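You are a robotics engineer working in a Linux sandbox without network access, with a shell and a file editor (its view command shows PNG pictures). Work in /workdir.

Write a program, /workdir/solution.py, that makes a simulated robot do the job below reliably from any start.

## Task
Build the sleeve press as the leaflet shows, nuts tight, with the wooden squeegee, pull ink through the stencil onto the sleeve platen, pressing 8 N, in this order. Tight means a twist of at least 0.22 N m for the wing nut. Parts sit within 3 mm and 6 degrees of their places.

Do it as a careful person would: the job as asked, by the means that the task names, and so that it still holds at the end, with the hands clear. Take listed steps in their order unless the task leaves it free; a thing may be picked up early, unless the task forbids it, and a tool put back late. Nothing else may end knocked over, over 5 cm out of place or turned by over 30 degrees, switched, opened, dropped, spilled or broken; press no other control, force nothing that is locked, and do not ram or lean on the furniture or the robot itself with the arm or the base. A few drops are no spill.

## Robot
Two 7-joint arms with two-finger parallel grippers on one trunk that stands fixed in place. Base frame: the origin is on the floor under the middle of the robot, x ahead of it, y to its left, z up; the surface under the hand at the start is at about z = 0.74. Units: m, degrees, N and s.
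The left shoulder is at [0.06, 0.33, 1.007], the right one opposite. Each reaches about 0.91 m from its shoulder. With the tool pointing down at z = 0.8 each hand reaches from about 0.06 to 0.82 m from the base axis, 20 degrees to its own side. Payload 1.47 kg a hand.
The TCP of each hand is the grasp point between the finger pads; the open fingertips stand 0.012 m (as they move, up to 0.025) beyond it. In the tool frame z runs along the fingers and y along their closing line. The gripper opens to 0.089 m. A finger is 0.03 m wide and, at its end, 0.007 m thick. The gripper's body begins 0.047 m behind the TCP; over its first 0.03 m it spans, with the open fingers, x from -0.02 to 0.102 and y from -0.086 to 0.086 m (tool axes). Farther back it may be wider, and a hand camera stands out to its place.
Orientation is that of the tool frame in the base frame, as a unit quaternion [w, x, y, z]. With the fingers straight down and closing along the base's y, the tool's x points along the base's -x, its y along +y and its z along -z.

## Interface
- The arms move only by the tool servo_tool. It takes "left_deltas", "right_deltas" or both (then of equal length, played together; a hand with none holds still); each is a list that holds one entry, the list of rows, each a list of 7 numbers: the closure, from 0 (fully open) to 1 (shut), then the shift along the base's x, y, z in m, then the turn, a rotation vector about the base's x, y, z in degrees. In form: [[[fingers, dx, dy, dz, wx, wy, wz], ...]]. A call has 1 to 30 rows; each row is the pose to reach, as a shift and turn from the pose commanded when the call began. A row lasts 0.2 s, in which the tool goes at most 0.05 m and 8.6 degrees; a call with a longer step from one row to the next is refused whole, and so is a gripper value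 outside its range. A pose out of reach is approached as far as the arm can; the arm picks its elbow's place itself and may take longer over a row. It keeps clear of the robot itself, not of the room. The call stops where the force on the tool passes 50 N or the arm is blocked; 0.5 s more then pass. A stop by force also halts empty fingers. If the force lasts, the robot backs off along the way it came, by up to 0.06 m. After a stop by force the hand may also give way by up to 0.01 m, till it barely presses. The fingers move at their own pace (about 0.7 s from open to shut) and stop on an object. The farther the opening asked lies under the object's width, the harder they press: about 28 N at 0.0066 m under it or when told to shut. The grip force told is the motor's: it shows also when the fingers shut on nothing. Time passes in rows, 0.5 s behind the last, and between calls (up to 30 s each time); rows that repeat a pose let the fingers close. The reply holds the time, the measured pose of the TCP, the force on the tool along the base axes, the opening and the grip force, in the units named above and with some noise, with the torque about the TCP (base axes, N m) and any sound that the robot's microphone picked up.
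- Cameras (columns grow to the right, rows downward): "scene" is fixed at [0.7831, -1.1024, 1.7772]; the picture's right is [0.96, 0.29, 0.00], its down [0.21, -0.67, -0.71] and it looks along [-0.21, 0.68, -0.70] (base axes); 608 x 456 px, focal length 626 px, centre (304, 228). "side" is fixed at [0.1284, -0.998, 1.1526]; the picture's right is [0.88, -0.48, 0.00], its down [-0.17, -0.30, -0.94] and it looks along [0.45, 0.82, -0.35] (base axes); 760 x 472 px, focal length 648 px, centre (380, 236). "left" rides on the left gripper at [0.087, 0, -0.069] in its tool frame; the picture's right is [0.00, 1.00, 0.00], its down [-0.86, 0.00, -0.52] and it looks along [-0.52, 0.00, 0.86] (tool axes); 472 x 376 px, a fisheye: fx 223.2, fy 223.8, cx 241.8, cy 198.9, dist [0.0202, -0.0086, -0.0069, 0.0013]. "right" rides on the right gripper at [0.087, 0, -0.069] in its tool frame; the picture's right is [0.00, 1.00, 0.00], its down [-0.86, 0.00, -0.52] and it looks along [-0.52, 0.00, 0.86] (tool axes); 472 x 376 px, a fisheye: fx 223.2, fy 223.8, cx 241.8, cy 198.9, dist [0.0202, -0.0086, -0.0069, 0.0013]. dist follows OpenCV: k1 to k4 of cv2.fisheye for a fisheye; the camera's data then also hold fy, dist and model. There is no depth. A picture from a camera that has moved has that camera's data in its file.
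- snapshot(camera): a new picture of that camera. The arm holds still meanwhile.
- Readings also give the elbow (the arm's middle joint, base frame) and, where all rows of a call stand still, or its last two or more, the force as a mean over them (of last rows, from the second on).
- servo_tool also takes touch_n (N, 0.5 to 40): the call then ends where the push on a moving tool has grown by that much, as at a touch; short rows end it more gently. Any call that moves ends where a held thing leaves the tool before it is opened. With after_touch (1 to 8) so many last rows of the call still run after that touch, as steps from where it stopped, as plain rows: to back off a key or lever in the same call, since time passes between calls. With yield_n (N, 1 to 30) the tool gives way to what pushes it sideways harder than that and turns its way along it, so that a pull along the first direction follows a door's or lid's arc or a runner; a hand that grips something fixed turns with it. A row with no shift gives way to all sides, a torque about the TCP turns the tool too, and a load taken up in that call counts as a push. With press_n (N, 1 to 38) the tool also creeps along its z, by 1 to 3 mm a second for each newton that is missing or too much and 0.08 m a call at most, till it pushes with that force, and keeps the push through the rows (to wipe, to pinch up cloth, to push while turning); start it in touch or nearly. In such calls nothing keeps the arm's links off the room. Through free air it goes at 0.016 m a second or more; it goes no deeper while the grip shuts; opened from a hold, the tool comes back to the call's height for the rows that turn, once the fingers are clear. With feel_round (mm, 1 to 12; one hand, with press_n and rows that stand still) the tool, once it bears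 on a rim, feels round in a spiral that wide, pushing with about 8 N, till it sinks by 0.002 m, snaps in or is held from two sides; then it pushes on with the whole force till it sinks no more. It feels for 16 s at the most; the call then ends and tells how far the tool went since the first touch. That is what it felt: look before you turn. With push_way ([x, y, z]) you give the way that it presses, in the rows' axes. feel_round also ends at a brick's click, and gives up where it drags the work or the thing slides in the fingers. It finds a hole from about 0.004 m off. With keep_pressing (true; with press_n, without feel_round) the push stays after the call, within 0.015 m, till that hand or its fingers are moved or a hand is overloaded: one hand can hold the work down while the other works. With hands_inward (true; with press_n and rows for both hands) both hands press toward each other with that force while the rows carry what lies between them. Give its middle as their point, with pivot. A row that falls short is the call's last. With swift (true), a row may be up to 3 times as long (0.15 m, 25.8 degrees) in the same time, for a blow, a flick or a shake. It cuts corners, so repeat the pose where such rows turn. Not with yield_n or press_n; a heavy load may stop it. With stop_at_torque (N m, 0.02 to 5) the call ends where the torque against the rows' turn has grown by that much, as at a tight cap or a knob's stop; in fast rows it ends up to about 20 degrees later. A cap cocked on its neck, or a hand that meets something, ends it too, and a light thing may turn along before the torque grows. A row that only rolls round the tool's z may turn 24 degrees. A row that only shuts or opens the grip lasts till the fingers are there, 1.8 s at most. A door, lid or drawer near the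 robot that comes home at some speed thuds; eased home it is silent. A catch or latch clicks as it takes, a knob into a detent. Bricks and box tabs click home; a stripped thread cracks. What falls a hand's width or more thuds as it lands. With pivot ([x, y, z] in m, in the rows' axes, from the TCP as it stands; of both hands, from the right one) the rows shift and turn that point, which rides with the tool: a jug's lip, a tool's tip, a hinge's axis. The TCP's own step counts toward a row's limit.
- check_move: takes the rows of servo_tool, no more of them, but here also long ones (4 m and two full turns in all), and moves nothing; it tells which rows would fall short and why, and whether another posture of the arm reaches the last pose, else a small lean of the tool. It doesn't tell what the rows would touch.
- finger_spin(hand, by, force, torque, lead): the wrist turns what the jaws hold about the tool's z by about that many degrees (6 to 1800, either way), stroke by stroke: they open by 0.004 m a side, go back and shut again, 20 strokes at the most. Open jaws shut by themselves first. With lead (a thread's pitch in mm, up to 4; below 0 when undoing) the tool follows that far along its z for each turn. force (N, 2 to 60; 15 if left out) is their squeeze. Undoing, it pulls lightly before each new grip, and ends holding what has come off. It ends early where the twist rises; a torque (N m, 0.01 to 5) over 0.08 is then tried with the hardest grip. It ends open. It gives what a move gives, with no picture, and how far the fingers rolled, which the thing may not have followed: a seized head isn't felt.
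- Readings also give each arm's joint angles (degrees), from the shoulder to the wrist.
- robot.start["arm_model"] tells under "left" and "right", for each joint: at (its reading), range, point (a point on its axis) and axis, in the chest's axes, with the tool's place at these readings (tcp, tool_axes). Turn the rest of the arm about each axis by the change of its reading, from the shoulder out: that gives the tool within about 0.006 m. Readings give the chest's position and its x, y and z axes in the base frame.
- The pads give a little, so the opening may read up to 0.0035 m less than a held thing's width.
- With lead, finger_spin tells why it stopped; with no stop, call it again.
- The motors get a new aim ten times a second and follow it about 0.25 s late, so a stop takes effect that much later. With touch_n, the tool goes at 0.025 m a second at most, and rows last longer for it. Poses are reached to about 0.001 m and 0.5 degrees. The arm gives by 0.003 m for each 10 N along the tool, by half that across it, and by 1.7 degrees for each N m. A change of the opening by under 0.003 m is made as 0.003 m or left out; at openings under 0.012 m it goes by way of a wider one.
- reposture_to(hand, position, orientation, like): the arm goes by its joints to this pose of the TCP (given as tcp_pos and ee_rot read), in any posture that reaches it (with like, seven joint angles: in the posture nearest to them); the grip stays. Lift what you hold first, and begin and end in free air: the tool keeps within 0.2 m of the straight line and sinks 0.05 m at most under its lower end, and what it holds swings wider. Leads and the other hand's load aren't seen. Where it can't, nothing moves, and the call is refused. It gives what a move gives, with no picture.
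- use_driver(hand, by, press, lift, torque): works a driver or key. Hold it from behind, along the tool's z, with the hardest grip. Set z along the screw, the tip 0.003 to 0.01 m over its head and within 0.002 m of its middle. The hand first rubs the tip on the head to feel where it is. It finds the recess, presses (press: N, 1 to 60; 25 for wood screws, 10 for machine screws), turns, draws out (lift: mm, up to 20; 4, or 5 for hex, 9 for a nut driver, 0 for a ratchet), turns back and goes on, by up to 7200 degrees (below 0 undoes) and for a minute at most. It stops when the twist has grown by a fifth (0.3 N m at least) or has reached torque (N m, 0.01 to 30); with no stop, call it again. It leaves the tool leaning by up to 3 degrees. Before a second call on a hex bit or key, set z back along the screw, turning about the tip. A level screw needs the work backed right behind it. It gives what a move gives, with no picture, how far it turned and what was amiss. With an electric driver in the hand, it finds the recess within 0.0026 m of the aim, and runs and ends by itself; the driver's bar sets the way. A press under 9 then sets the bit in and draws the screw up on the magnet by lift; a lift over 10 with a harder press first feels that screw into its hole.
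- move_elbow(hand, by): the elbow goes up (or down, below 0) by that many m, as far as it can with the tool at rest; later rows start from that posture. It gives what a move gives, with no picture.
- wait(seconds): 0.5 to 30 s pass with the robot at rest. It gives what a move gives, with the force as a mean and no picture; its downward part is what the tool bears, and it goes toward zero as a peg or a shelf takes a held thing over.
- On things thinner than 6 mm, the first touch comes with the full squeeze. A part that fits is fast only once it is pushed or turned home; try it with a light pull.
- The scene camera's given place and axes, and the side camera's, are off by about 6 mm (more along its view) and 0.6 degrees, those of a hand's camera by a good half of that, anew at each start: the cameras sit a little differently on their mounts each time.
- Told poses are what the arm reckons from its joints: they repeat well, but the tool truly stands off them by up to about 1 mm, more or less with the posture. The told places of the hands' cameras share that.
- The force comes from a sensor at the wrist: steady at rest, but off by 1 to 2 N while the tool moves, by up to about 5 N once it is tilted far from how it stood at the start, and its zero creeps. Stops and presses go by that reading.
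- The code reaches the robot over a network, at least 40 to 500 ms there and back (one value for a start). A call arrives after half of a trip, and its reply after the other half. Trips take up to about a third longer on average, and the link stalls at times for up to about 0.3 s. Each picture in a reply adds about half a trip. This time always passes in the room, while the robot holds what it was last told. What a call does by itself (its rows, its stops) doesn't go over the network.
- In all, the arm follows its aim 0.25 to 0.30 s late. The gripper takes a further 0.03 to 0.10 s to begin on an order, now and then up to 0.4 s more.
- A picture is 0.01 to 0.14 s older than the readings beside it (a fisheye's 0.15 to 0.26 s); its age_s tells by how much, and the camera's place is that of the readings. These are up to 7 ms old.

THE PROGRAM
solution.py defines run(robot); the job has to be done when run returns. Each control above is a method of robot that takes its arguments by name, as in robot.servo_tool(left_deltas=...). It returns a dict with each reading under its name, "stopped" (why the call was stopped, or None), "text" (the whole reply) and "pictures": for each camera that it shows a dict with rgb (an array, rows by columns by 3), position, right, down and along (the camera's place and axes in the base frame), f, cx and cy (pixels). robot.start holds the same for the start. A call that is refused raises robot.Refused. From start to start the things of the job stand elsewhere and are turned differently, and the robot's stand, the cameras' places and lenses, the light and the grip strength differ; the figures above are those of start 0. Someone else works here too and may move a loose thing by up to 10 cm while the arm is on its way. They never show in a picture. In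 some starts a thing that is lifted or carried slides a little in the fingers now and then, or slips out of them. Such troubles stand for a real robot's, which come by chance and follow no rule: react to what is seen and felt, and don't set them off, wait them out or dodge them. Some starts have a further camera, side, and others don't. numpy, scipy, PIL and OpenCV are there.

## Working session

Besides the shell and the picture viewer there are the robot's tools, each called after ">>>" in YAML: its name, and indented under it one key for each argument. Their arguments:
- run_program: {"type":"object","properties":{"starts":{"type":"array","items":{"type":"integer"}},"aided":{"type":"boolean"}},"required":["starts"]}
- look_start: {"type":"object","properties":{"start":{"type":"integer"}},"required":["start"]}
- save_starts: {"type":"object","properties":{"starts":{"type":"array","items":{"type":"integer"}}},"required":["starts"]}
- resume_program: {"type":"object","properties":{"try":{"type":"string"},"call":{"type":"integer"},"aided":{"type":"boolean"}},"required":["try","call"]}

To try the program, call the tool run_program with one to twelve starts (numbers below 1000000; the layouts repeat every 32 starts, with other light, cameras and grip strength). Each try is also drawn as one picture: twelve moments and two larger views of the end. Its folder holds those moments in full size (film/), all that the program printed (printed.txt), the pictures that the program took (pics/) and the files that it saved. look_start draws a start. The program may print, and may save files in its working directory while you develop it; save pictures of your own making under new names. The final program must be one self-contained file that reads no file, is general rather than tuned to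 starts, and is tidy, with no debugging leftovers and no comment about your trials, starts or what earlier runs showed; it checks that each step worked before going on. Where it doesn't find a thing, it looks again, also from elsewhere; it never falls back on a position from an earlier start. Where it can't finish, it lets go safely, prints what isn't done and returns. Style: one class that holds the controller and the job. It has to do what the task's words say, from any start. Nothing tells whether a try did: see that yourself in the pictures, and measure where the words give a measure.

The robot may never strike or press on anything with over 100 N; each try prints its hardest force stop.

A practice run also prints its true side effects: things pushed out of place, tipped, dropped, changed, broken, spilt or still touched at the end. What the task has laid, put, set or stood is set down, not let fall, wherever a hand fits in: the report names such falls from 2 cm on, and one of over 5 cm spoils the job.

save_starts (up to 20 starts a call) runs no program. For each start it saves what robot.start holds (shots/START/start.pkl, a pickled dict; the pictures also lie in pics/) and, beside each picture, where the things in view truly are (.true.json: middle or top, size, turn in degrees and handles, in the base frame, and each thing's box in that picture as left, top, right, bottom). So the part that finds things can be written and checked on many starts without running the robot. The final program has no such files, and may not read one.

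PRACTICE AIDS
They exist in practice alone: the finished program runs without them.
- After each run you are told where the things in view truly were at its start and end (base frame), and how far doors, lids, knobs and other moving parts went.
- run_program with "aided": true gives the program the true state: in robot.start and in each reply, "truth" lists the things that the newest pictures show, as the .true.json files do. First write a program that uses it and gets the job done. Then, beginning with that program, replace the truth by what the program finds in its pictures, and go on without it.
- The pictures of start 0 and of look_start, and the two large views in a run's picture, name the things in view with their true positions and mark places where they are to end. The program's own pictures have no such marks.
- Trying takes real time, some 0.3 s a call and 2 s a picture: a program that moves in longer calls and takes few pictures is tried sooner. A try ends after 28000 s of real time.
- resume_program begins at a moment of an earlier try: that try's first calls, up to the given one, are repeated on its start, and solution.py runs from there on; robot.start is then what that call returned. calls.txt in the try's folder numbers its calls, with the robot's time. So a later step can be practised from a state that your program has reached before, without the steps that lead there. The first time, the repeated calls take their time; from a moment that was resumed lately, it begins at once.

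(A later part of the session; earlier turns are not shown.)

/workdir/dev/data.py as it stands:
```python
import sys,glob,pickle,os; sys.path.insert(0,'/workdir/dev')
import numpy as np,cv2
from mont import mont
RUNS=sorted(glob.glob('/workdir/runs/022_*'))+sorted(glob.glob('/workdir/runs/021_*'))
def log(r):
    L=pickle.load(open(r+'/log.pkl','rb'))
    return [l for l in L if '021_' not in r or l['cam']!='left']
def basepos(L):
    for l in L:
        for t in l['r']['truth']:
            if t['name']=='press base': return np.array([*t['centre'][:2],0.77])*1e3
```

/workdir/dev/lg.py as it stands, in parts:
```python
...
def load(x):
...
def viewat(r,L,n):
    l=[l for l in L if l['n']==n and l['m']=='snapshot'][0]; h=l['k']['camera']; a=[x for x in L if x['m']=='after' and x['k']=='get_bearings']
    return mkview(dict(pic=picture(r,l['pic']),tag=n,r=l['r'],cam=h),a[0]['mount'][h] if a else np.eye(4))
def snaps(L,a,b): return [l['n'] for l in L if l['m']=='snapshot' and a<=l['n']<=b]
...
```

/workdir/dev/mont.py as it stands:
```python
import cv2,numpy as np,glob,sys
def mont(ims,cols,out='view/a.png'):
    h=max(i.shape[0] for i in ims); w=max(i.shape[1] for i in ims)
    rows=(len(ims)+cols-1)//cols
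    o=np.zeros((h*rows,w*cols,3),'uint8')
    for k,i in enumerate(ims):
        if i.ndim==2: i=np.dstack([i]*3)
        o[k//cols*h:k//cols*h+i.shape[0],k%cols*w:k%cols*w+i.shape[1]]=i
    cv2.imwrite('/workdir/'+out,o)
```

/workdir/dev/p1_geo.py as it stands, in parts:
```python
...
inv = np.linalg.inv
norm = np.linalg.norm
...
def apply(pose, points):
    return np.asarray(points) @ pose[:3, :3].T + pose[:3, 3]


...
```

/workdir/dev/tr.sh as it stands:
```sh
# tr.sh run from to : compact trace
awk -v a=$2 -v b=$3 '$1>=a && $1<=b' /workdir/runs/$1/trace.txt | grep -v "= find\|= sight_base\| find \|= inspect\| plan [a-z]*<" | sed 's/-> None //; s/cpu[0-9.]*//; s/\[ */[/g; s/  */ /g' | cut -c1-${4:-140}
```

```bash
cd /workdir; bash dev/tr.sh 026_start0 270 430; bash dev/tr.sh 026_start0 505 590
```

```text
 273.4 #158 = feel_round <104.2 -19.3 57.2|0> 1.3 F [0.3 -0.4 2.4] M-0.17 w38.1 <104.0 -19.3 57.2|0>
 274.9 #159 = sink 812.0 [-0.1 -0.2 -0.7] -> 827.0 F [-0.1 -0.3 0.6] M-0.06 w38.1 <103.8 -19.2 57.2|0>
 281.0 #161 = feel_round <104.2 -19.3 57.2|0> 1.7 F [-1.3 -0.1 -1.2] M-0.07 w38.1 <104.3 -20.6 55.0|0>
 285.2 #163 = sink 812.0 [-0.1 -0.2 -0.7] -> 814.5 F [-1.9 -0.5 -0.1] M-0.16 w38.1 <104.2 -21.0 44.7|0>
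 286.5 #164 = grip 47 F [-0.3 -0.3 -0.2] M0.01 w47.3 <105.0 -20.4 44.8|0>
 288.2 #165 confirm rail<105.0 0.0 18.0|0> t0
 291.3 #169 refine sight_base moved [-0.1 -0.1 0. ] turn [0. -0. -0.1] sup 0.71 vs press base [0.6 0.6 -0.2] t0
 291.3 #169 refine confirm moved [0. -0.4 1. ] turn [0.1 -0.1 0.1] sup 0.74 vs register rail [0.6 0.4 1.3] t0
 291.3 #170 = plan -> plan(grasp(right w58 l7 g0) fit><103.1 0.0 56.6|7> c0.6) F [-0.2 -0.3 -0.3] M0.00 w88.8 
 291.3 #170 pick fork<-137.2 387.0 -18.0|0> t0 grasp(right w58 l7 g0)
 297.2 #174 refine pick moved [0.6 0.8 0.3] turn [-0. 0. 0.] sup 0.73 vs register fork [3.1 2.1 3.6] t90
 305.0 #177 = descend <-138.2 386.7 8.6|7> -> 0.6 F [-0.3 -0.2 0. ] M0.00 w66.7 <-137.7 387.2 9.3|7>
 306.3 #178 = grip 48 F [-0.3 -0.1 0.1] M0.00 w58.1 <-137.7 387.1 9.2|7>
 313.5 #183 refine sight_base moved [-0.1 0.4 0. ] turn [-0. -0. -0.1] sup 0.84 vs press base [0.4 1. -0.2] t0
 313.5 #183 insert <103.6 0.0 56.6|7> 9 6.5
 316.6 #185 = descend <103.6 -0.0 71.6|7> 0 -> -1.0 F [-0.2 -0.1 -0.5] M0.01 w58.1 <105.0 -2.9 70.6|7>
 321.0 #188 = sink 823.9 [-0.2 -0.3 -0.5] -> 837.7 F [-0.4 -0.1 0.3] M0.01 w58.1 <104.1 0.0 67.9|7>
 327.0 #190 = feel_round <104.1 0.0 67.9|7> 2.1 F [0.3 -0.6 2.2] M-0.02 w58.1 <105.8 0.6 67.8|7>
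 328.4 #191 = sink 823.9 [-0.2 -0.3 -0.5] -> 837.6 F [0.1 -0.1 0.7] M-0.01 w58.1 <105.8 0.8 67.8|7>
 337.7 #194 = feel_round <104.1 0.0 67.9|7> 2.7 F [-0.7 -1.3 4.3] M0.02 w58.1 <107.3 -1.4 67.6|7>
 339.3 #195 = sink 823.9 [-0.2 -0.3 -0.5] -> 837.4 F [-0.4 -0.2 1.2] M0.01 w58.1 <107.4 -1.1 67.6|7>
 352.2 #198 = feel_round <104.1 0.0 67.9|7> 3.4 F [-1.2 -0.2 4. ] M0.02 w58.1 <105.4 -4.2 67.8|7>
 353.5 #199 = sink 823.9 [-0.2 -0.3 -0.5] -> 837.7 F [-0.4 0. 0.9] M0.02 w58.1 <105.4 -4.0 67.9|7>
 371.9 #203 = feel_round <104.1 0.0 67.9|7> 4.0 F [0.5 -0.2 2.9] M-0.02 w58.1 <103.6 2.5 67.8|7>
 373.4 #204 = sink 823.9 [-0.2 -0.3 -0.5] -> 837.6 F [-0.3 0. 1.2] M0.01 w58.1 <103.5 2.5 67.8|7>
 373.4 #204 !! insert it does not go down
 373.4 #204 recover
 385.0 #208 = descend <-138.1 386.6 6.2|7> 9 -> 5.1 F [-0.2 -0.1 0.3] M0.01 w58.1 <-137.7 386.1 11.3|7>
 387.0 #209 = grip 67 F [-0.1 -0.2 -0.4] M0.01 w67.2 <-138.8 386.1 10.2|7>
 388.9 #210 inspect fork<-136.7 386.9 -15.3|0> t0
 400.7 #217 locate fork ['<-130.4 390.8 -10.0|90> 0.95+0.59']
 400.7 #218 = plan -> plan(grasp(left w58 l-7 g0) stage><-55.5 -64.5 22.3|69> c4.1) F [0.7 -0.3 -0.6] M-0.01 w88.8 
 400.7 #218 pick fork<-130.4 390.8 -10.0|90> t90 grasp(left w58 l-7 g0)
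 409.9 #222 refine pick moved [-0.4 0.5 1.3] turn [0. 0. 0.2] sup 0.71 vs register fork [-0.1 -0.5 1. ] t90
 417.7 #225 = descend <-143.2 382.5 7.6|7> -> 0.4 F [0.6 -0.3 -0.3] M0.01 w66.7 <-143.4 382.2 8.0|7>
 419.0 #226 = grip 48 F [0.7 -0.2 0. ] M0.00 w58.1 <-143.4 382.2 8.1|7>
 420.9 #227 set_down <-55.5 -64.5 22.3|69>
 427.5 #228 !! set_down stopped in row 29 (left hand): the held thing left the tool; the commanded pose is now the measured one
 427.5 #228 recover
 428.8 #229 = grip 67 F [0.3 0. -0.2] M0.00 w66.7 <-55.0 -64.0 95.3|69>
 428.8 #229 inspect fork<-42.2 -60.3 75.9|14> t14
 509.2 #268 = descend <-33.8 -74.4 17.9|69> 10 -> 4.1 F [0.3 0.8 0. ] M0.09 w58.1 <-33.2 -74.6 21.9|69>
 510.5 #269 = grip 67 F [0.2 0.8 -0.8] M0.09 w67.2 <-34.0 -74.9 21.9|69>
 512.2 #270 inspect fork<-38.3 -62.7 1.2|14> t14
 521.9 #276 locate fork ['<-38.4 -62.4 0.0|0> 0.98+0.76']
 521.9 #277 = plan -> plan(grasp(right w58 l7 g0) fit><103.1 0.0 56.6|7> c0.8) F [-0.5 -0.2 -0.4] M0.00 w88.8 
 521.9 #277 pick fork<-38.4 -62.4 0.0|0> t0 grasp(right w58 l7 g0)
 528.6 #281 refine pick moved [0.5 -0.2 0.5] turn [0. 0. 0.1] sup 0.71 vs register fork [0.6 0.4 0.8] t0
 535.3 #284 = descend <-38.7 -60.8 26.6|7> -> 0.8 F [-0.4 -0.2 -0.5] M0.02 w66.7 <-38.6 -60.5 27.4|7>
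 536.6 #285 = grip 48 F [-0.3 -0.2 -0.3] M0.02 w58.1 <-38.7 -60.5 27.4|7>
 543.4 #290 refine sight_base moved [-0. 0. 0.] turn [-0. -0. 0.] sup 0.80 vs press base [0.4 1. -0.2] t0
 543.4 #290 insert <102.8 -0.0 56.6|7> 9 6.5
 546.7 #292 = descend <102.8 -0.0 71.6|7> 0 -> -0.2 F [-0.2 -0.3 -0.4] M0.02 w58.1 <103.3 -0.7 71.4|7>
 552.7 #295 = sink 823.9 [-0.4 -0.3 -0.5] -> 828.8 F [-0.5 -0.3 0.5] M0.01 w58.1 <102.7 0.5 59.0|7>
 554.0 #296 = grip 67 F [-0.3 -0.3 -0.3] M0.01 w67.2 <102.7 0.5 59.0|7>
 554.0 #296 click fork<105.0 0.6 32.4|0> t0 <105.0 0.6 30.0|0>
 561.1 #300 = descend <105.0 0.6 76.2|0> 14 -> 0.3 F [-0.2 -0.4 -0.5] M0.01 w58.1 <105.0 0.6 76.5|0>
 580.9 #322 = click F [1.4 -0.5 7.2] M-0.01 w58.1 
 583.3 #323 confirm fork<105.0 -0.0 30.0|0> t0
 588.9 #328 refine sight_base moved [-0. 0.2 0. ] turn [-0. -0. -0.] sup 0.75 vs press base [-0.6 0.1 -0.2] t0
 588.9 #328 refine confirm moved [-0.5 -0.3 0.9] turn [-1.3 -5.5 -0.2] sup 0.15 vs register rail [45.8 -3.1 25.3] t121
 588.9 #329 = plan -> plan(grasp(right w36 l0 g0) fit><-5.0 -0.0 26.9|0> c0.0) F [-0.3 -0.4 -0.2] M0.01 w88.8 
 588.9 #329 pick riser<0.2 -298.0 -18.0|0> t0 grasp(right w36 l0 g0)
```

```bash
cd /workdir; for s in 8 20 5; do echo == $s; t=$(grep "pick screen" runs/026_start$s/trace.txt | head -1 | awk '{print int($1)}'); bash dev/tr.sh 026_start$s $((t-1)) $((t+75)) 125; done
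```

```text
== 8
 903.3 #515 refine sight_base moved [0.2 5.1 -0. ] turn [0. -0. 0.9] sup 0.61 vs press base [19.8 0.1 0.2] t0
 903.3 #515 refine confirm moved [0.3 0.7 -1.1] turn [0. 1.2 -0. ] sup 0.10 vs screen pad [20.5 0.5 -1.5] t0
 903.3 #516 = plan -> plan(grasp(left w18 l0 g0) fit><-5.0 66.0 58.5|0> c0.0) F [-0.5 0.7 -0.2] M0.00 w88.9 
 903.3 #516 pick screen<37.9 350.2 -9.9|0> t0 grasp(left w18 l0 g0)
 911.8 #520 refine pick moved [0.1 -0.2 -0.6] turn [-0. 0. 0.1] sup 0.56 vs sleeve screen [0.3 0.8 -0.2] t0
 919.6 #523 = descend <37.3 416.0 18.5|0> -> 0.6 F [-0.6 0.6 0.6] M-0.01 w26.6 <38.1 416.4 19.1|0>
 921.1 #524 = grip 8 F [-0.4 0.7 1.3] M-0.02 w18.0 <38.1 416.4 18.4|0>
 928.9 #529 refine sight_base moved [0.4 -0. 0. ] turn [0. -0. 0.] sup 0.68 vs press base [20.2 0. 0.2] t0
 928.9 #529 insert <-4.2 66.0 58.5|0> 13 3
 935.5 #532 = descend <-4.2 66.0 77.5|0> 0 -> -0.4 F [-0.3 0.5 -1.8] M-0.01 w18.0 <-4.7 66.4 77.1|0>
 945.5 #537 = sink 826.2 [-0.3 0.7 -1.9] -> 835.2 F [-0.8 1.1 -0.1] M0.01 w18.0 <-3.4 65.3 65.0|1>
 964.1 #539 builtin None [] <-3.2 66.9 60.1|3> [-2.6 0.4 3.1]
 967.0 #541 = sink 826.2 [-0.3 0.7 -1.9] -> 830.5 F [-1.4 1.2 0.2] M-0.02 w18.0 <-3.1 67.3 60.3|3>
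 968.5 #542 = grip 27 F [-0.3 1.4 2.1] M0.02 w27.4 <-2.5 67.2 61.2|3>
 970.5 #543 confirm screen<-5.0 -0.0 30.0|0> t0
 974.3 #547 refine sight_base moved [0.6 -0.1 -0. ] turn [0. -0. -0.1] sup 0.59 vs press base [20.9 -0.1 0.2] t0
 974.3 #547 refine confirm moved [1. -1. 5.1] turn [-0.2 -2.9 0.2] sup 0.69 vs sleeve screen [0.8 -0.1 0.3] t3
 974.3 #548 = plan -> plan(grasp(left w22 l0 g0) fit><64.0 0.0 95.5|0> c0.0) F [-0.7 0.7 0.1] M0.00 w88.9 
 974.3 #548 pick squeegee<42.5 204.1 -18.0|0> t0 grasp(left w22 l0 g0)
== 20
 865.6 #613 refine sight_base moved [-0.1 6. 0. ] turn [0. 0. 0.3] sup 0.52 vs press base [20.7 -0.4 -0.2] t0
 865.6 #613 refine confirm moved [-0.7 0.7 -0.5] turn [1.7 2.4 -0. ] sup 0.15 vs screen pad [20.3 -0.1 -1.3] t0
 865.6 #614 = plan -> plan(grasp(left w18 l0 g0) fit><-5.0 66.0 58.5|0> c0.0) F [-0.7 0. 0.7] M0.03 w88.5 
 865.6 #614 pick screen<30.8 348.1 -9.8|0> t0 grasp(left w18 l0 g0)
 871.4 #618 refine pick moved [0.5 -0.6 -0.1] turn [-0. 0. -0.] sup 0.53 vs sleeve screen [0.4 0.2 -0.1] t0
 878.1 #621 = descend <29.6 413.5 18.6|0> -> 0.6 F [-0.7 0. 0.3] M0.03 w27.3 <29.4 413.3 19.2|0>
 879.3 #622 = grip 8 F [-1. -0.2 0.3] M-0.05 w17.9 <29.5 413.4 19.4|0>
 885.5 #627 refine sight_base moved [-0.6 -0.1 0. ] turn [0. 0. -0.1] sup 0.59 vs press base [20.1 -0.5 -0.2] t0
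 885.5 #627 insert <-5.1 66.0 58.5|0> 13 3
 888.3 #629 = descend <-5.1 66.0 77.5|0> 0 -> 3.1 F [-0.8 -0.6 -1.9] M0.02 w17.9 <-4.8 65.5 80.6|0>
 888.3 #629 !! insert something is in the way
 888.3 #629 recover
 897.6 #633 = descend <29.5 413.5 16.4|0> 9 -> 6.8 F [-1. -0.3 0.3] M0.00 w17.9 <29.5 413.2 23.2|1>
 898.8 #634 = grip 27 F [-0.9 -0.4 0.6] M0.03 w27.7 <29.5 413.2 23.1|1>
 900.3 #635 inspect screen<30.8 347.0 -4.7|1> t1
 905.3 #641 locate screen ['<31.3 347.3 -9.9|0> 0.89+0.60']
 905.3 #642 = plan -> plan(grasp(left w18 l0 g0) fit><-5.0 66.0 58.5|0> c0.5) F [-0.7 -0.1 0.3] M0.03 w88.9 
 905.3 #642 pick screen<31.3 347.3 -9.9|0> t0 grasp(left w18 l0 g0)
 910.7 #646 refine pick moved [-0.7 -0.6 -0.3] turn [-0.1 -0. 0. ] sup 0.54 vs sleeve screen [0.6 0.2 -0.4] t0
 917.6 #649 = descend <29.3 412.7 18.6|0> -> -0.1 F [-1. -0.3 0.6] M0.03 w26.9 <29.5 413.1 18.5|0>
 918.8 #650 = grip 8 F [-0.4 0.3 0.2] M0.09 w17.9 <29.6 412.9 18.5|0>
 925.0 #655 refine sight_base moved [0.2 0. 0. ] turn [0. 0. -0.1] sup 0.57 vs press base [20.3 -0.5 -0.2] t0
 925.0 #655 insert <-4.7 66.0 58.5|0> 13 3
 929.1 #658 = descend <-4.7 66.0 77.5|0> 0 -> 3.6 F [-1. 0.2 0.7] M0.05 w17.9 <-4.3 66.2 81.1|0>
 929.1 #658 !! insert something is in the way
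 929.1 #658 recover
 939.2 #662 = descend <28.8 413.0 15.5|0> 9 -> 3.2 F [-0.7 0.1 -1.2] M0.03 w17.9 <28.3 412.4 18.7|0>
== 5
 863.5 #453 refine sight_base moved [2.8 -0.3 0. ] turn [-0. 0. 0.] sup 0.44 vs press base [14.2 -1.7 -0.4] t0
 863.5 #453 refine confirm moved [0.2 0.5 -0.4] turn [0.5 -1.4 -0. ] sup 0.13 vs screen pad [-33.1 -5.5 5.7] t90
 863.5 #454 = plan -> plan(grasp(left w18 l0 g0) fit><-5.0 -66.0 58.5|0> c0.0) F [-0.1 -0.3 -0.1] M0.00 w88.9 
 863.5 #454 pick screen<17.4 357.4 -9.9|0> t0 grasp(left w18 l0 g0)
 870.2 #458 refine pick moved [0.2 -1. 0.2] turn [-0. -0. -0.] sup 0.66 vs sleeve screen [0.2 -0.4 -0.1] t0
 878.6 #461 = descend <20.6 290.5 18.7|0> -> -0.4 F [0.1 -0.6 0.6] M-0.01 w26.9 <20.1 290.5 18.3|0>
 880.1 #462 = grip 8 F [-0.2 0.1 0. ] M0.05 w17.9 <20.8 290.8 18.4|0>
 887.9 #467 refine sight_base moved [-2.6 0.3 0. ] turn [-0. 0. -0.] sup 0.70 vs press base [11.7 -1.4 -0.4] t0
 887.9 #467 insert <-4.8 -66.0 58.5|0> 13 3
 893.7 #470 = descend <-4.8 -66.0 77.5|0> 0 -> 1.3 F [-1. 0.2 4. ] M0.05 w17.9 <-4.6 -65.6 78.8|1>
 899.5 #473 = sink 825.6 [-1.5 0.6 5.2] -> 840.4 F [-0.8 -0.3 -1.2] M0.02 w17.9 <-4.0 -66.4 70.8|0>
 918.9 #475 builtin None [] <-6.7 -69.9 69.7|1> [0.1 -1. 2.7]
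 921.9 #477 = sink 825.6 [-1.5 0.6 5.2] -> 839.3 F [-0.8 -0.1 -0.2] M0.02 w17.9 <-6.7 -69.7 69.7|1>
```

```bash
cd /workdir/dev; sed -n 1,30p data.py | grep -n "def mont" -A8; python - <<'E'
from lg import *
r,L=load('026_start8'); ims=[]
for n in snaps(L,525,548):
    v=viewat(r,L,n); ims.append(cv2.resize(v.image[...,::-1].astype('uint8'),None,fx=1.3,fy=1.3))
cv2.imwrite('/workdir/view/a.png',np.vstack([np.hstack(ims[:2]),np.hstack(ims[2:4])]))
E
```

```text
(no output)
```

View /workdir/view/a.png

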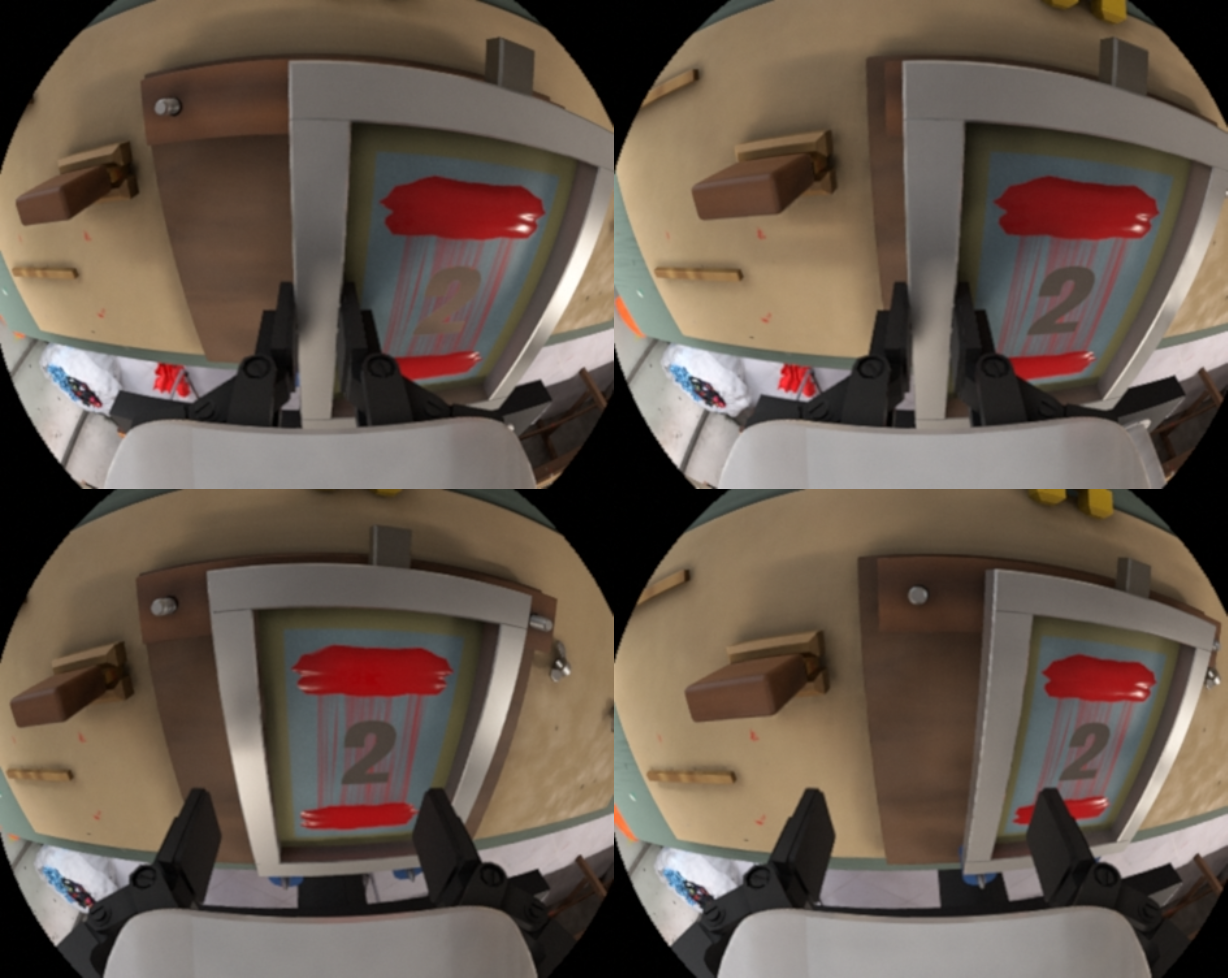

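```bash
cd /workdir; bash dev/tr.sh 026_start13 150 290 125 | grep -v "= grip\|sight_base"; echo; grep -h "refine confirm" runs/026_*/trace.txt | sed 's/\[ */[/g; s/  */ /g' | awk '{$1="";$2="";$3="";$4="";print}' | sort -t's' -k3 | awk '{for(i=1;i<=NF;i++) if($i=="sup"){s=$(i+1)}; if (s<0.5) print}' | head -40
```

```text
 153.1 #81 confirm spacer<105.0 105.0 0.0|0> t0
 157.3 #85 refine confirm moved [0.2 0.4 1.1] turn [0.4 0.2 -0.3] sup 0.52 vs rail spacer [-1. -0.1 0.9] t0
 161.5 #87 = plan -> plan(grasp(right w20 l7 g0) fit><102.4 -105.0 30.2|7> c0.9) F [-0.1 -0.1 0.2] M-0.01 w88.8 
 161.5 #87 pick spacer<193.4 -386.9 -30.0|0> t0 grasp(right w20 l7 g0)
 168.1 #91 refine pick moved [-1.6 -1.4 1.1] turn [-0. -0. -0.4] sup 0.47 vs rail spacer [0.5 -0.7 0.9] t90
 177.4 #94 = descend <189.1 -388.1 0.2|7> -> 0.4 F [0. -0.2 0.1] M0.00 w28.3 <189.0 -387.4 0.6|7>
 185.8 #100 insert <102.2 -105.0 30.2|7> 44 2.5
 191.7 #103 = descend <102.2 -105.0 80.2|7> 0 -> -0.2 F [-0.2 -0.2 0. ] M-0.01 w18.5 <101.7 -104.8 80.0|7>
 196.7 #106 = sink 797.5 [-0.2 -0.2 -0.2] -> 844.0 F [-0.4 -0.3 0.5] M0.00 w18.5 <102.7 -105.2 74.2|7>
 215.1 #108 builtin None [] <106.6 -104.8 74.4|7> [-1.8 1.7 4.6]
 218.7 #111 = sink 797.5 [-0.2 -0.2 -0.2] -> 844.0 F [-0.5 -0.1 0.5] M-0.01 w18.5 <107.1 -106.8 74.2|7>
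 233.9 #113 builtin None [] <97.6 -125.8 65.6|7> [-0.5 -0.4 -0.3]
 238.9 #116 = sink 797.5 [-0.2 -0.2 -0.2] -> 831.5 F [-0.6 -0.6 1. ] M0.00 w18.5 <97.8 -125.2 61.7|7>
 248.6 #118 builtin stopped in row 2 (right hand): it sank and bears again, or is held from two sides; the commanded pose is 
 250.8 #120 = sink 797.5 [-0.2 -0.2 -0.2] -> 799.8 F [-1.6 -1.1 2.9] M0.02 w18.5 <92.0 -127.0 30.0|8>
 254.8 #122 confirm spacer<105.0 -105.0 0.0|0> t0
 259.0 #126 refine confirm moved [-0.1 -1.1 -0.7] turn [-0.5 -0.1 -0. ] sup 0.15 vs rail spacer [9.7 21.4 -0.9] t90
 259.0 #127 = plan -> plan(grasp(right w38 l28 g1) fit><105.0 -3.1 47.9|28> c4.3) F [-0.2 -0.4 0.2] M0.00 w88.8 
 259.0 #127 pick rail<126.4 -305.2 -18.0|0> t0 grasp(right w38 l28 g1)
 266.4 #131 refine pick moved [-1.6 -0.9 0.4] turn [-0. 0. 0.1] sup 0.61 vs register rail [0. -0.6 0.7] t0
 275.2 #134 = descend <124.8 -309.3 8.9|28> 9 -> 1.1 F [-0.4 0.3 2.9] M-0.01 w47.3 <125.4 -309.2 10.1|28>
 286.0 #141 insert <105.0 -3.5 47.9|28> 26 3
 289.3 #143 = descend <105.0 -3.5 79.9|28> 0 -> 0.1 F [-0.1 0.4 -0.5] M-0.02 w38.0 <104.4 -3.7 80.0|28>

    moved [1.7 0. 3.2] turn [1.7 0.9 0. ] sup 0.47 vs rail spacer [0.9 -0.6 2.8] t0
    moved [-0.1 -1.1 -0.7] turn [-0.5 -0.1 -0. ] sup 0.15 vs rail spacer [9.7 21.4 -0.9] t90
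    moved [0.1 0.4 3.7] turn [-3.1 -3.4 2.3] sup 0.21 vs register fork [4.2 3.2 2.6] t0
    moved [-1.3 -0.6 -3.3] turn [-1.7 -3.3 0.8] sup 0.17 vs register rail [0.1 -0.8 10.4] t0
    moved [-0.5 -0.3 0.9] turn [-1.3 -5.5 -0.2] sup 0.15 vs register rail [45.8 -3.1 25.3] t121
    moved [1.7 1.2 0.7] turn [-3.9 1.4 -0.2] sup 0.22 vs screen pad [-19.2 -32.7 6.9] t90
    moved [0.2 0.5 -0.4] turn [0.5 -1.4 -0. ] sup 0.13 vs screen pad [-33.1 -5.5 5.7] t90
    moved [-1.3 -0.1 -2.5] turn [0. -0.3 -0.1] sup 0.17 vs screen pad [10.3 0.2 -3.3] t0
    moved [-0.8 -0.3 0.4] turn [0.1 -0.2 -0. ] sup 0.17 vs screen pad [10.8 -1.2 -0.7] t0
    moved [-0. -0.8 1. ] turn [-1.5 1.3 -0. ] sup 0.17 vs screen pad [11.1 -1.8 0.2] t0
    moved [-6. -0.1 -5.9] turn [2.5 4.8 0.7] sup 0.39 vs screen pad [2.5 -0.2 -6.6] t0
    moved [-0.7 0.7 -0.5] turn [1.7 2.4 -0. ] sup 0.15 vs screen pad [20.3 -0.1 -1.3] t0
    moved [0.3 0.7 -1.1] turn [0. 1.2 -0. ] sup 0.10 vs screen pad [20.5 0.5 -1.5] t0
    moved [-2.2 1. -1.1] turn [0.3 1.9 0. ] sup 0.19 vs screen pad [6.4 0.3 -1.5] t0
    moved [0.6 0.2 1.5] turn [-1.3 0.5 -0. ] sup 0.39 vs sleeve platen [0.6 -1.1 0.9] t0
```

```bash
cd /workdir; for d in runs/026_*; do awk -v d=${d##*start} '/ confirm [a-z]*</{n=$0; sub(/.*confirm /,"",n); sub(/<.*/,"",n)} /refine confirm/{s=$0; sub(/.*moved /,"",s); gsub(/\[ */,"[",s); gsub(/  */," ",s); sub(/vs [a-z ]*/,"vs ",s); print n, d, s}' $d/trace.txt; done | sort | cut -c1-100
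```

```text
fork 0 [-0.5 -0.3 0.9] turn [-1.3 -5.5 -0.2] sup 0.15 vs [45.8 -3.1 25.3] t121
fork 10 [0.1 0.4 3.7] turn [-3.1 -3.4 2.3] sup 0.21 vs [4.2 3.2 2.6] t0
fork 20 [1. 0.4 1.4] turn [-0.4 4.2 0.5] sup 0.78 vs [1.1 0.2 0.8] t0
fork 21 [0.3 -0. 0.7] turn [0.1 3.7 0.3] sup 0.76 vs [0.6 0.6 0. ] t0
fork 5 [-1. 0.2 0.7] turn [-0.3 5.4 0.9] sup 0.64 vs [1.3 0.4 -0.2] t0
fork 8 [-1.3 -0.6 -3.3] turn [-1.7 -3.3 0.8] sup 0.17 vs [0.1 -0.8 10.4] t0
nut 13 [-0.5 0.2 1.3] turn [0.3 -0.9 3.6] sup 0.65 vs [0.2 0.2 1.1] t0
nut 13 [0.2 0.7 2.3] turn [1.2 -0. -1.3] sup 0.53 vs [0.9 0.6 2.1] t0
nut 2 [0.3 -1. 2.1] turn [0. 0.7 2.2] sup 0.66 vs [0.5 -0.1 1.7] t0
nut 2 [0.7 -0.6 1.9] turn [0.5 0.3 -2.3] sup 0.61 vs [0.5 0.3 1.5] t0
nut 27 [0.1 -0.1 0.5] turn [0.6 -1. 1. ] sup 0.67 vs [-0.1 0.3 0.5] t0
nut 27 [0.3 -0.3 1.2] turn [0.4 -0.5 1.3] sup 0.60 vs [-0. 0.2 1.2] t0
pad 10 [-0.8 -0.3 0.4] turn [0.1 -0.2 -0. ] sup 0.17 vs [10.8 -1.2 -0.7] t0
pad 20 [-0.7 0.7 -0.5] turn [1.7 2.4 -0. ] sup 0.15 vs [20.3 -0.1 -1.3] t0
pad 20 [-6. -0.1 -5.9] turn [2.5 4.8 0.7] sup 0.39 vs [2.5 -0.2 -6.6] t0
pad 21 [-1.3 -0.1 -2.5] turn [0. -0.3 -0.1] sup 0.17 vs [10.3 0.2 -3.3] t0
pad 21 [1.7 1.2 0.7] turn [-3.9 1.4 -0.2] sup 0.22 vs [-19.2 -32.7 6.9] t90
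pad 5 [-0. -0.8 1. ] turn [-1.5 1.3 -0. ] sup 0.17 vs [11.1 -1.8 0.2] t0
pad 5 [0.2 0.5 -0.4] turn [0.5 -1.4 -0. ] sup 0.13 vs [-33.1 -5.5 5.7] t90
pad 8 [-2.2 1. -1.1] turn [0.3 1.9 0. ] sup 0.19 vs [6.4 0.3 -1.5] t0
pad 8 [0.3 0.7 -1.1] turn [0. 1.2 -0. ] sup 0.10 vs [20.5 0.5 -1.5] t0
platen 10 [0.6 0.2 1.5] turn [-1.3 0.5 -0. ] sup 0.39 vs [0.6 -1.1 0.9] t0
platen 20 [0.1 0.5 1.3] turn [0.3 0. 0.3] sup 0.65 vs [0.3 0.4 1. ] t0
platen 21 [0. -0.7 0.6] turn [1.6 0. -0. ] sup 0.71 vs [-0.2 -0.3 0.4] t0
platen 5 [0.8 0.6 1.7] turn [-1.2 0.3 0. ] sup 0.64 vs [1.7 1. 1.3] t0
platen 8 [0.8 -0.3 1.2] turn [1.4 0.1 -0.2] sup 0.69 vs [1. -1.1 1.4] t0
rail 0 [0. -0.4 1. ] turn [0.1 -0.1 0.1] sup 0.74 vs [0.6 0.4 1.3] t0
rail 10 [-0.2 -0.5 2.1] turn [0.5 0.7 0.1] sup 0.58 vs [0.3 -0.5 2. ] t0
rail 13 [0.6 -0.5 1. ] turn [-0.4 1.9 -0.1] sup 0.74 vs [0.7 -0.8 0.3] t0
rail 17 [0.7 0.9 1.3] turn [-0. 1.2 -0.1] sup 0.58 vs [-0.1 0.7 1.1] t0
rail 2 [0.6 0.1 1.2] turn [0.3 -0.5 -0.2] sup 0.70 vs [0.4 0.1 1.3] t0
rail 20 [-0.2 0.8 0.8] turn [0.1 2.5 0.3] sup 0.73 vs [1. 1. 1.] t0
rail 21 [-1.1 0.4 -0.5] turn [0.2 0.6 -0.2] sup 0.82 vs [0.2 -0.5 -0.2] t0
rail 27 [0.3 0.8 0.1] turn [-0.1 0.2 -0.1] sup 0.75 vs [-1. -0.3 0.6] t0
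rail 5 [-0.2 0.6 0.7] turn [0. 0.3 0.1] sup 0.75 vs [1. 0.1 0.8] t0
rail 8 [-0.4 0.9 -0.3] turn [-0.1 -0.5 0.1] sup 0.78 vs [0.8 -0.6 0.5] t0
riser 0 [-0. 0.1 1.4] turn [-0.3 -0.3 -1. ] sup 0.80 vs [0.9 0.6 0.7] t0
riser 10 [1.5 -0.6 2.3] turn [-0.3 -0.2 0.3] sup 0.77 vs [0.5 -1.4 1.2] t0
riser 20 [0.8 0.7 1.5] turn [0.3 -0.3 -0.6] sup 0.89 vs [0.5 0.5 0.8] t0
riser 21 [-0.8 0.2 1. ] turn [0.3 -0.5 -0.3] sup 0.86 vs [-0. -0.7 0.3] t0
riser 5 [0. 0.8 1.7] turn [0.2 0.1 -0.2] sup 0.87 vs [0.4 0.1 0.9] t0
riser 8 [1.1 -0.5 1.6] turn [-0. -0.5 -0. ] sup 0.78 vs [0.8 -0.6 1.2] t0
screen 8 [1. -1. 5.1] turn [-0.2 -2.9 0.2] sup 0.69 vs [0.8 -0.1 0.3] t3
spacer 0 [-0.2 0.8 1.6] turn [0.1 0.7 0.2] sup 0.87 vs [0.8 0.7 1.4] t0
spacer 0 [0.1 -0. 1. ] turn [-0. 0.4 0.1] sup 0.95 vs [0.2 1.1 0.8] t0
spacer 10 [0.2 -0.2 2.1] turn [0.8 1. 0.2] sup 0.60 vs [0.3 0.4 1.5] t0
spacer 10 [0.3 0.2 1.3] turn [0.8 0.6 0.4] sup 0.59 vs [-0.2 -0.7 0.7] t0
spacer 13 [-0.1 -1.1 -0.7] turn [-0.5 -0.1 -0. ] sup 0.15 vs [9.7 21.4 -0.9] t90
spacer 13 [0.2 0.4 1.1] turn [0.4 0.2 -0.3] sup 0.52 vs [-1. -0.1 0.9] t0
spacer 17 [0.2 -0.2 1.7] turn [0.2 0.8 0.1] sup 0.53 vs [-0.8 0.2 1. ] t0
spacer 17 [0.4 0.4 2.1] turn [-0.7 1. -0.7] sup 0.78 vs [-0.6 0.1 1.4] t0
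spacer 2 [0.1 -0.7 1.6] turn [0.4 0.7 -0.6] sup 0.75 vs [0.6 0.1 1.2] t0
spacer 2 [1.7 0. 3.2] turn [1.7 0.9 0. ] sup 0.47 vs [0.9 -0.6 2.8] t0
spacer 20 [0.2 0.2 1.4] turn [-0.3 0.6 0.7] sup 0.89 vs [0.5 0.6 1.2] t0
spacer 20 [0.7 0.5 2.1] turn [0.9 0.1 -0.2] sup 0.73 vs [0.7 0.4 1.8] t0
spacer 21 [-0.1 -0.8 1. ] turn [0.4 0.6 0.6] sup 0.89 vs [0.2 -1. 0.8] t0
spacer 21 [0.3 0.2 1.1] turn [0.7 0.1 0.6] sup 0.68 vs [-0.4 1.2 0.9] t0
spacer 27 [-0.1 -0.2 1.8] turn [0.4 0.1 0.3] sup 0.74 vs [0.7 -0.4 1.8] t0
spacer 27 [-0.1 0.3 0.9] turn [-0.2 0.6 0.2] sup 0.85 vs [-1.5 -0.2 0.9] t180
spacer 5 [0.1 0.6 1.6] turn [0.7 0.5 -0.1] sup 0.62 vs [1.3 0.5 1.2] t0
spacer 5 [0.5 0.3 2.3] turn [-0.1 0.7 -0.3] sup 0.72 vs [1.8 -0.1 1.9] t0
spacer 8 [-0.3 -0.4 1. ] turn [-0.5 -0.1 0.3] sup 0.80 vs [0.6 -1.1 1.3] t0
spacer 8 [-0.5 0.2 1. ] turn [-0.3 0.8 -0. ] sup 0.92 vs [0.5 -0.5 1.2] t0
washer 13 [0.1 -0.6 1.7] turn [0.9 0.1 -0.1] sup 0.76 vs [-0.7 -1. 2. ] t0
washer 13 [0.5 0.3 2.6] turn [-0.2 0. -0.1] sup 0.74 vs [0.7 0. 1.9] t0
washer 17 [0.4 0.1 1.9] turn [-0.6 2.2 0. ] sup 0.78 vs [-0.5 0.7 0.7] t1
washer 2 [0.1 -0.3 2. ] turn [0.8 0.7 0. ] sup 0.76 vs [0.9 -0.5 2.1] t0
washer 2 [0.3 0.3 1.7] turn [-0.3 1.7 -0.1] sup 0.77 vs [0.2 -0.4 0.8] t1
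washer 27 [0.1 0.9 2. ] turn [-0.3 0.4 -0.1] sup 0.79 vs [0.1 0.1 2.5] t0
washer 27 [1.1 0.1 2.2] turn [-0. 1.3 -0.1] sup 0.82 vs [-0.2 0.5 1.7] t1
```

```bash
cd /workdir/dev; cat > tt.py <<'E'
# truth changes of all things over a run
from lg import *
import sys
r,L=load(sys.argv[1]); pat=sys.argv[2] if len(sys.argv)>2 else ''
last={}; B=[l for l in L if l['m']=='after' and l['k']=='get_bearings'][0]['base']
for l in L:
    if l['m']=='snapshot':
        for t in l['r'].get('truth') or []:
            if pat not in t['name']: continue
            c=apply(inv(B),np.array(t['centre'])*1e3); k=t['name']; old=last.setdefault(k,[])
            d=min([norm(c-o[0])+abs((t.get('tilt') or 0)-o[1])/3 for o in old],default=0)
            if not old or d>4:
                if l['n']>56: print(l['n'],'%.0f'%l['r']['time'],k,c.round(0),'tilt',t.get('tilt'))
                old.append((c,t.get('tilt') or 0))
E
python tt.py 026_start21 squeegee; python tt.py 026_start21 pad; bash tr.sh 026_start21 528 562 150; bash tr.sh 026_start21 661 740 150
```

```text
304 550 wooden squeegee [ 18. 163.  12.] tilt 90
373 659 wooden squeegee [ 22. 168.  12.] tilt 91
325 590 screen pad [-127.  272.    3.] tilt 0
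341 614 screen pad [-134.  -81.   93.] tilt 0
343 616 screen pad [-85. -32.  94.] tilt 0
373 659 screen pad [-123.  -53.   22.] tilt 0
389 684 screen pad [-91. 179.  -3.] tilt 90
410 723 screen pad [-120.  217.   -3.] tilt 90
431 768 screen pad [-115.  217.    3.] tilt 0
447 792 screen pad [-92.  26.  93.] tilt 1
449 794 screen pad [-126.   88.   90.] tilt 1
495 895 screen pad [-82.  31.  93.] tilt 0
497 897 screen pad [-131.   82.   93.] tilt 1
563 996 screen pad [-85.  91.  15.] tilt 90
 539.5 #298 locate pad ['<-74.6 168.5 -3.0|90> 0.95+0.92']
 539.5 #298 nudge pad<-74.6 168.5 -3.0|90> t90 ns
 546.1 #301 = descend <-41.1 205.4 7.5|0> -> 18.8 F [-0.2 0. 0.4] M-0.02 w0.0 <-41.3 205.2 26.3|0>
 546.1 #301 !! plan it had to be pushed free first
 546.1 #301 recover
 547.9 #302 inspect pad<-73.5 240.2 -3.0|90> t90
 554.5 #308 locate pad ['<-72.9 240.4 -3.0|90> 0.94+0.88']
 554.5 #309 = plan -> plan(grasp(left w30 l10 g0) stage><-127.5 277.4 10.3|64> c13.7) F [0.1 -0.3 0. ] M-0.01 w88.8 
 554.5 #309 pick pad<-72.9 240.4 -3.0|90> t90 grasp(left w30 l10 g0)
 559.6 #313 refine pick moved [-0.4 -0.1 0.7] turn [0. -0. -0.1] sup 0.90 vs screen pad [-0.2 0.5 0.5] t90
 667.7 #381 locate pad ['<-79.1 165.8 -3.0|90> 0.94+0.91']
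 667.7 #381 nudge pad<-79.1 165.8 -3.0|90> t90 ns
 677.0 #385 = descend <-53.0 211.3 7.5|0> -> -0.4 F [0.4 0. 0.6] M-0.01 w0.0 <-52.7 211.5 7.1|0>
 679.2 #386 !! plan it had to be pushed free first
 679.2 #386 recover
 681.1 #387 inspect pad<-79.1 165.8 -3.0|90> t90
 687.9 #393 locate pad ['<-104.2 157.8 -3.0|90> 0.94+0.87']
 687.9 #394 = plan -> plan(grasp(left w30 l10 g0) stage><-121.8 187.7 18.1|46> c12.4) F [0.4 0. 0.5] M-0.02 w88.8 
 687.9 #394 pick pad<-104.2 157.8 -3.0|90> t90 grasp(left w30 l10 g0)
 694.3 #398 refine pick moved [-0.1 0.1 1.2] turn [-0. -0. -0.] sup 0.87 vs screen pad [-0.4 0.4 1. ] t90
 702.1 #401 = descend <-96.9 174.4 13.6|10> -> 0.4 F [0.5 -0.2 0.5] M0.00 w38.7 <-97.2 174.0 14.0|10>
 704.1 #402 = grip 20 F [0.7 0.1 0.7] M0.00 w26.9 <-97.1 174.0 14.4|10>
 706.0 #403 set_down <-121.8 187.7 18.1|46>
 714.7 #406 = descend <-121.8 187.7 13.1|46> 10 -> 5.4 F [0.8 -0.2 0.8] M0.07 w26.9 <-121.9 188.0 18.5|46>
 716.1 #407 = grip 39 F [0.7 -0.4 0.7] M0.08 w39.2 <-121.9 188.0 18.5|46>
 718.0 #408 inspect pad<-122.5 183.4 -5.2|54> t54
 727.4 #414 locate pad ['<-122.2 193.2 -3.0|90> 0.92+0.90']
 727.4 #415 = plan -> plan(grasp(left w30 l-26 g0) stage><-121.7 202.0 10.0|52> c2.1) F [0.3 0.1 0.6] M-0.02 w88.8 
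 727.4 #415 pick pad<-122.2 193.2 -3.0|90> t90 grasp(left w30 l-26 g0)
 735.8 #419 refine pick moved [0. 0.2 0.1] turn [0. 0. -0.] sup 0.89 vs screen pad [0.3 0.5 -0.1] t90
```

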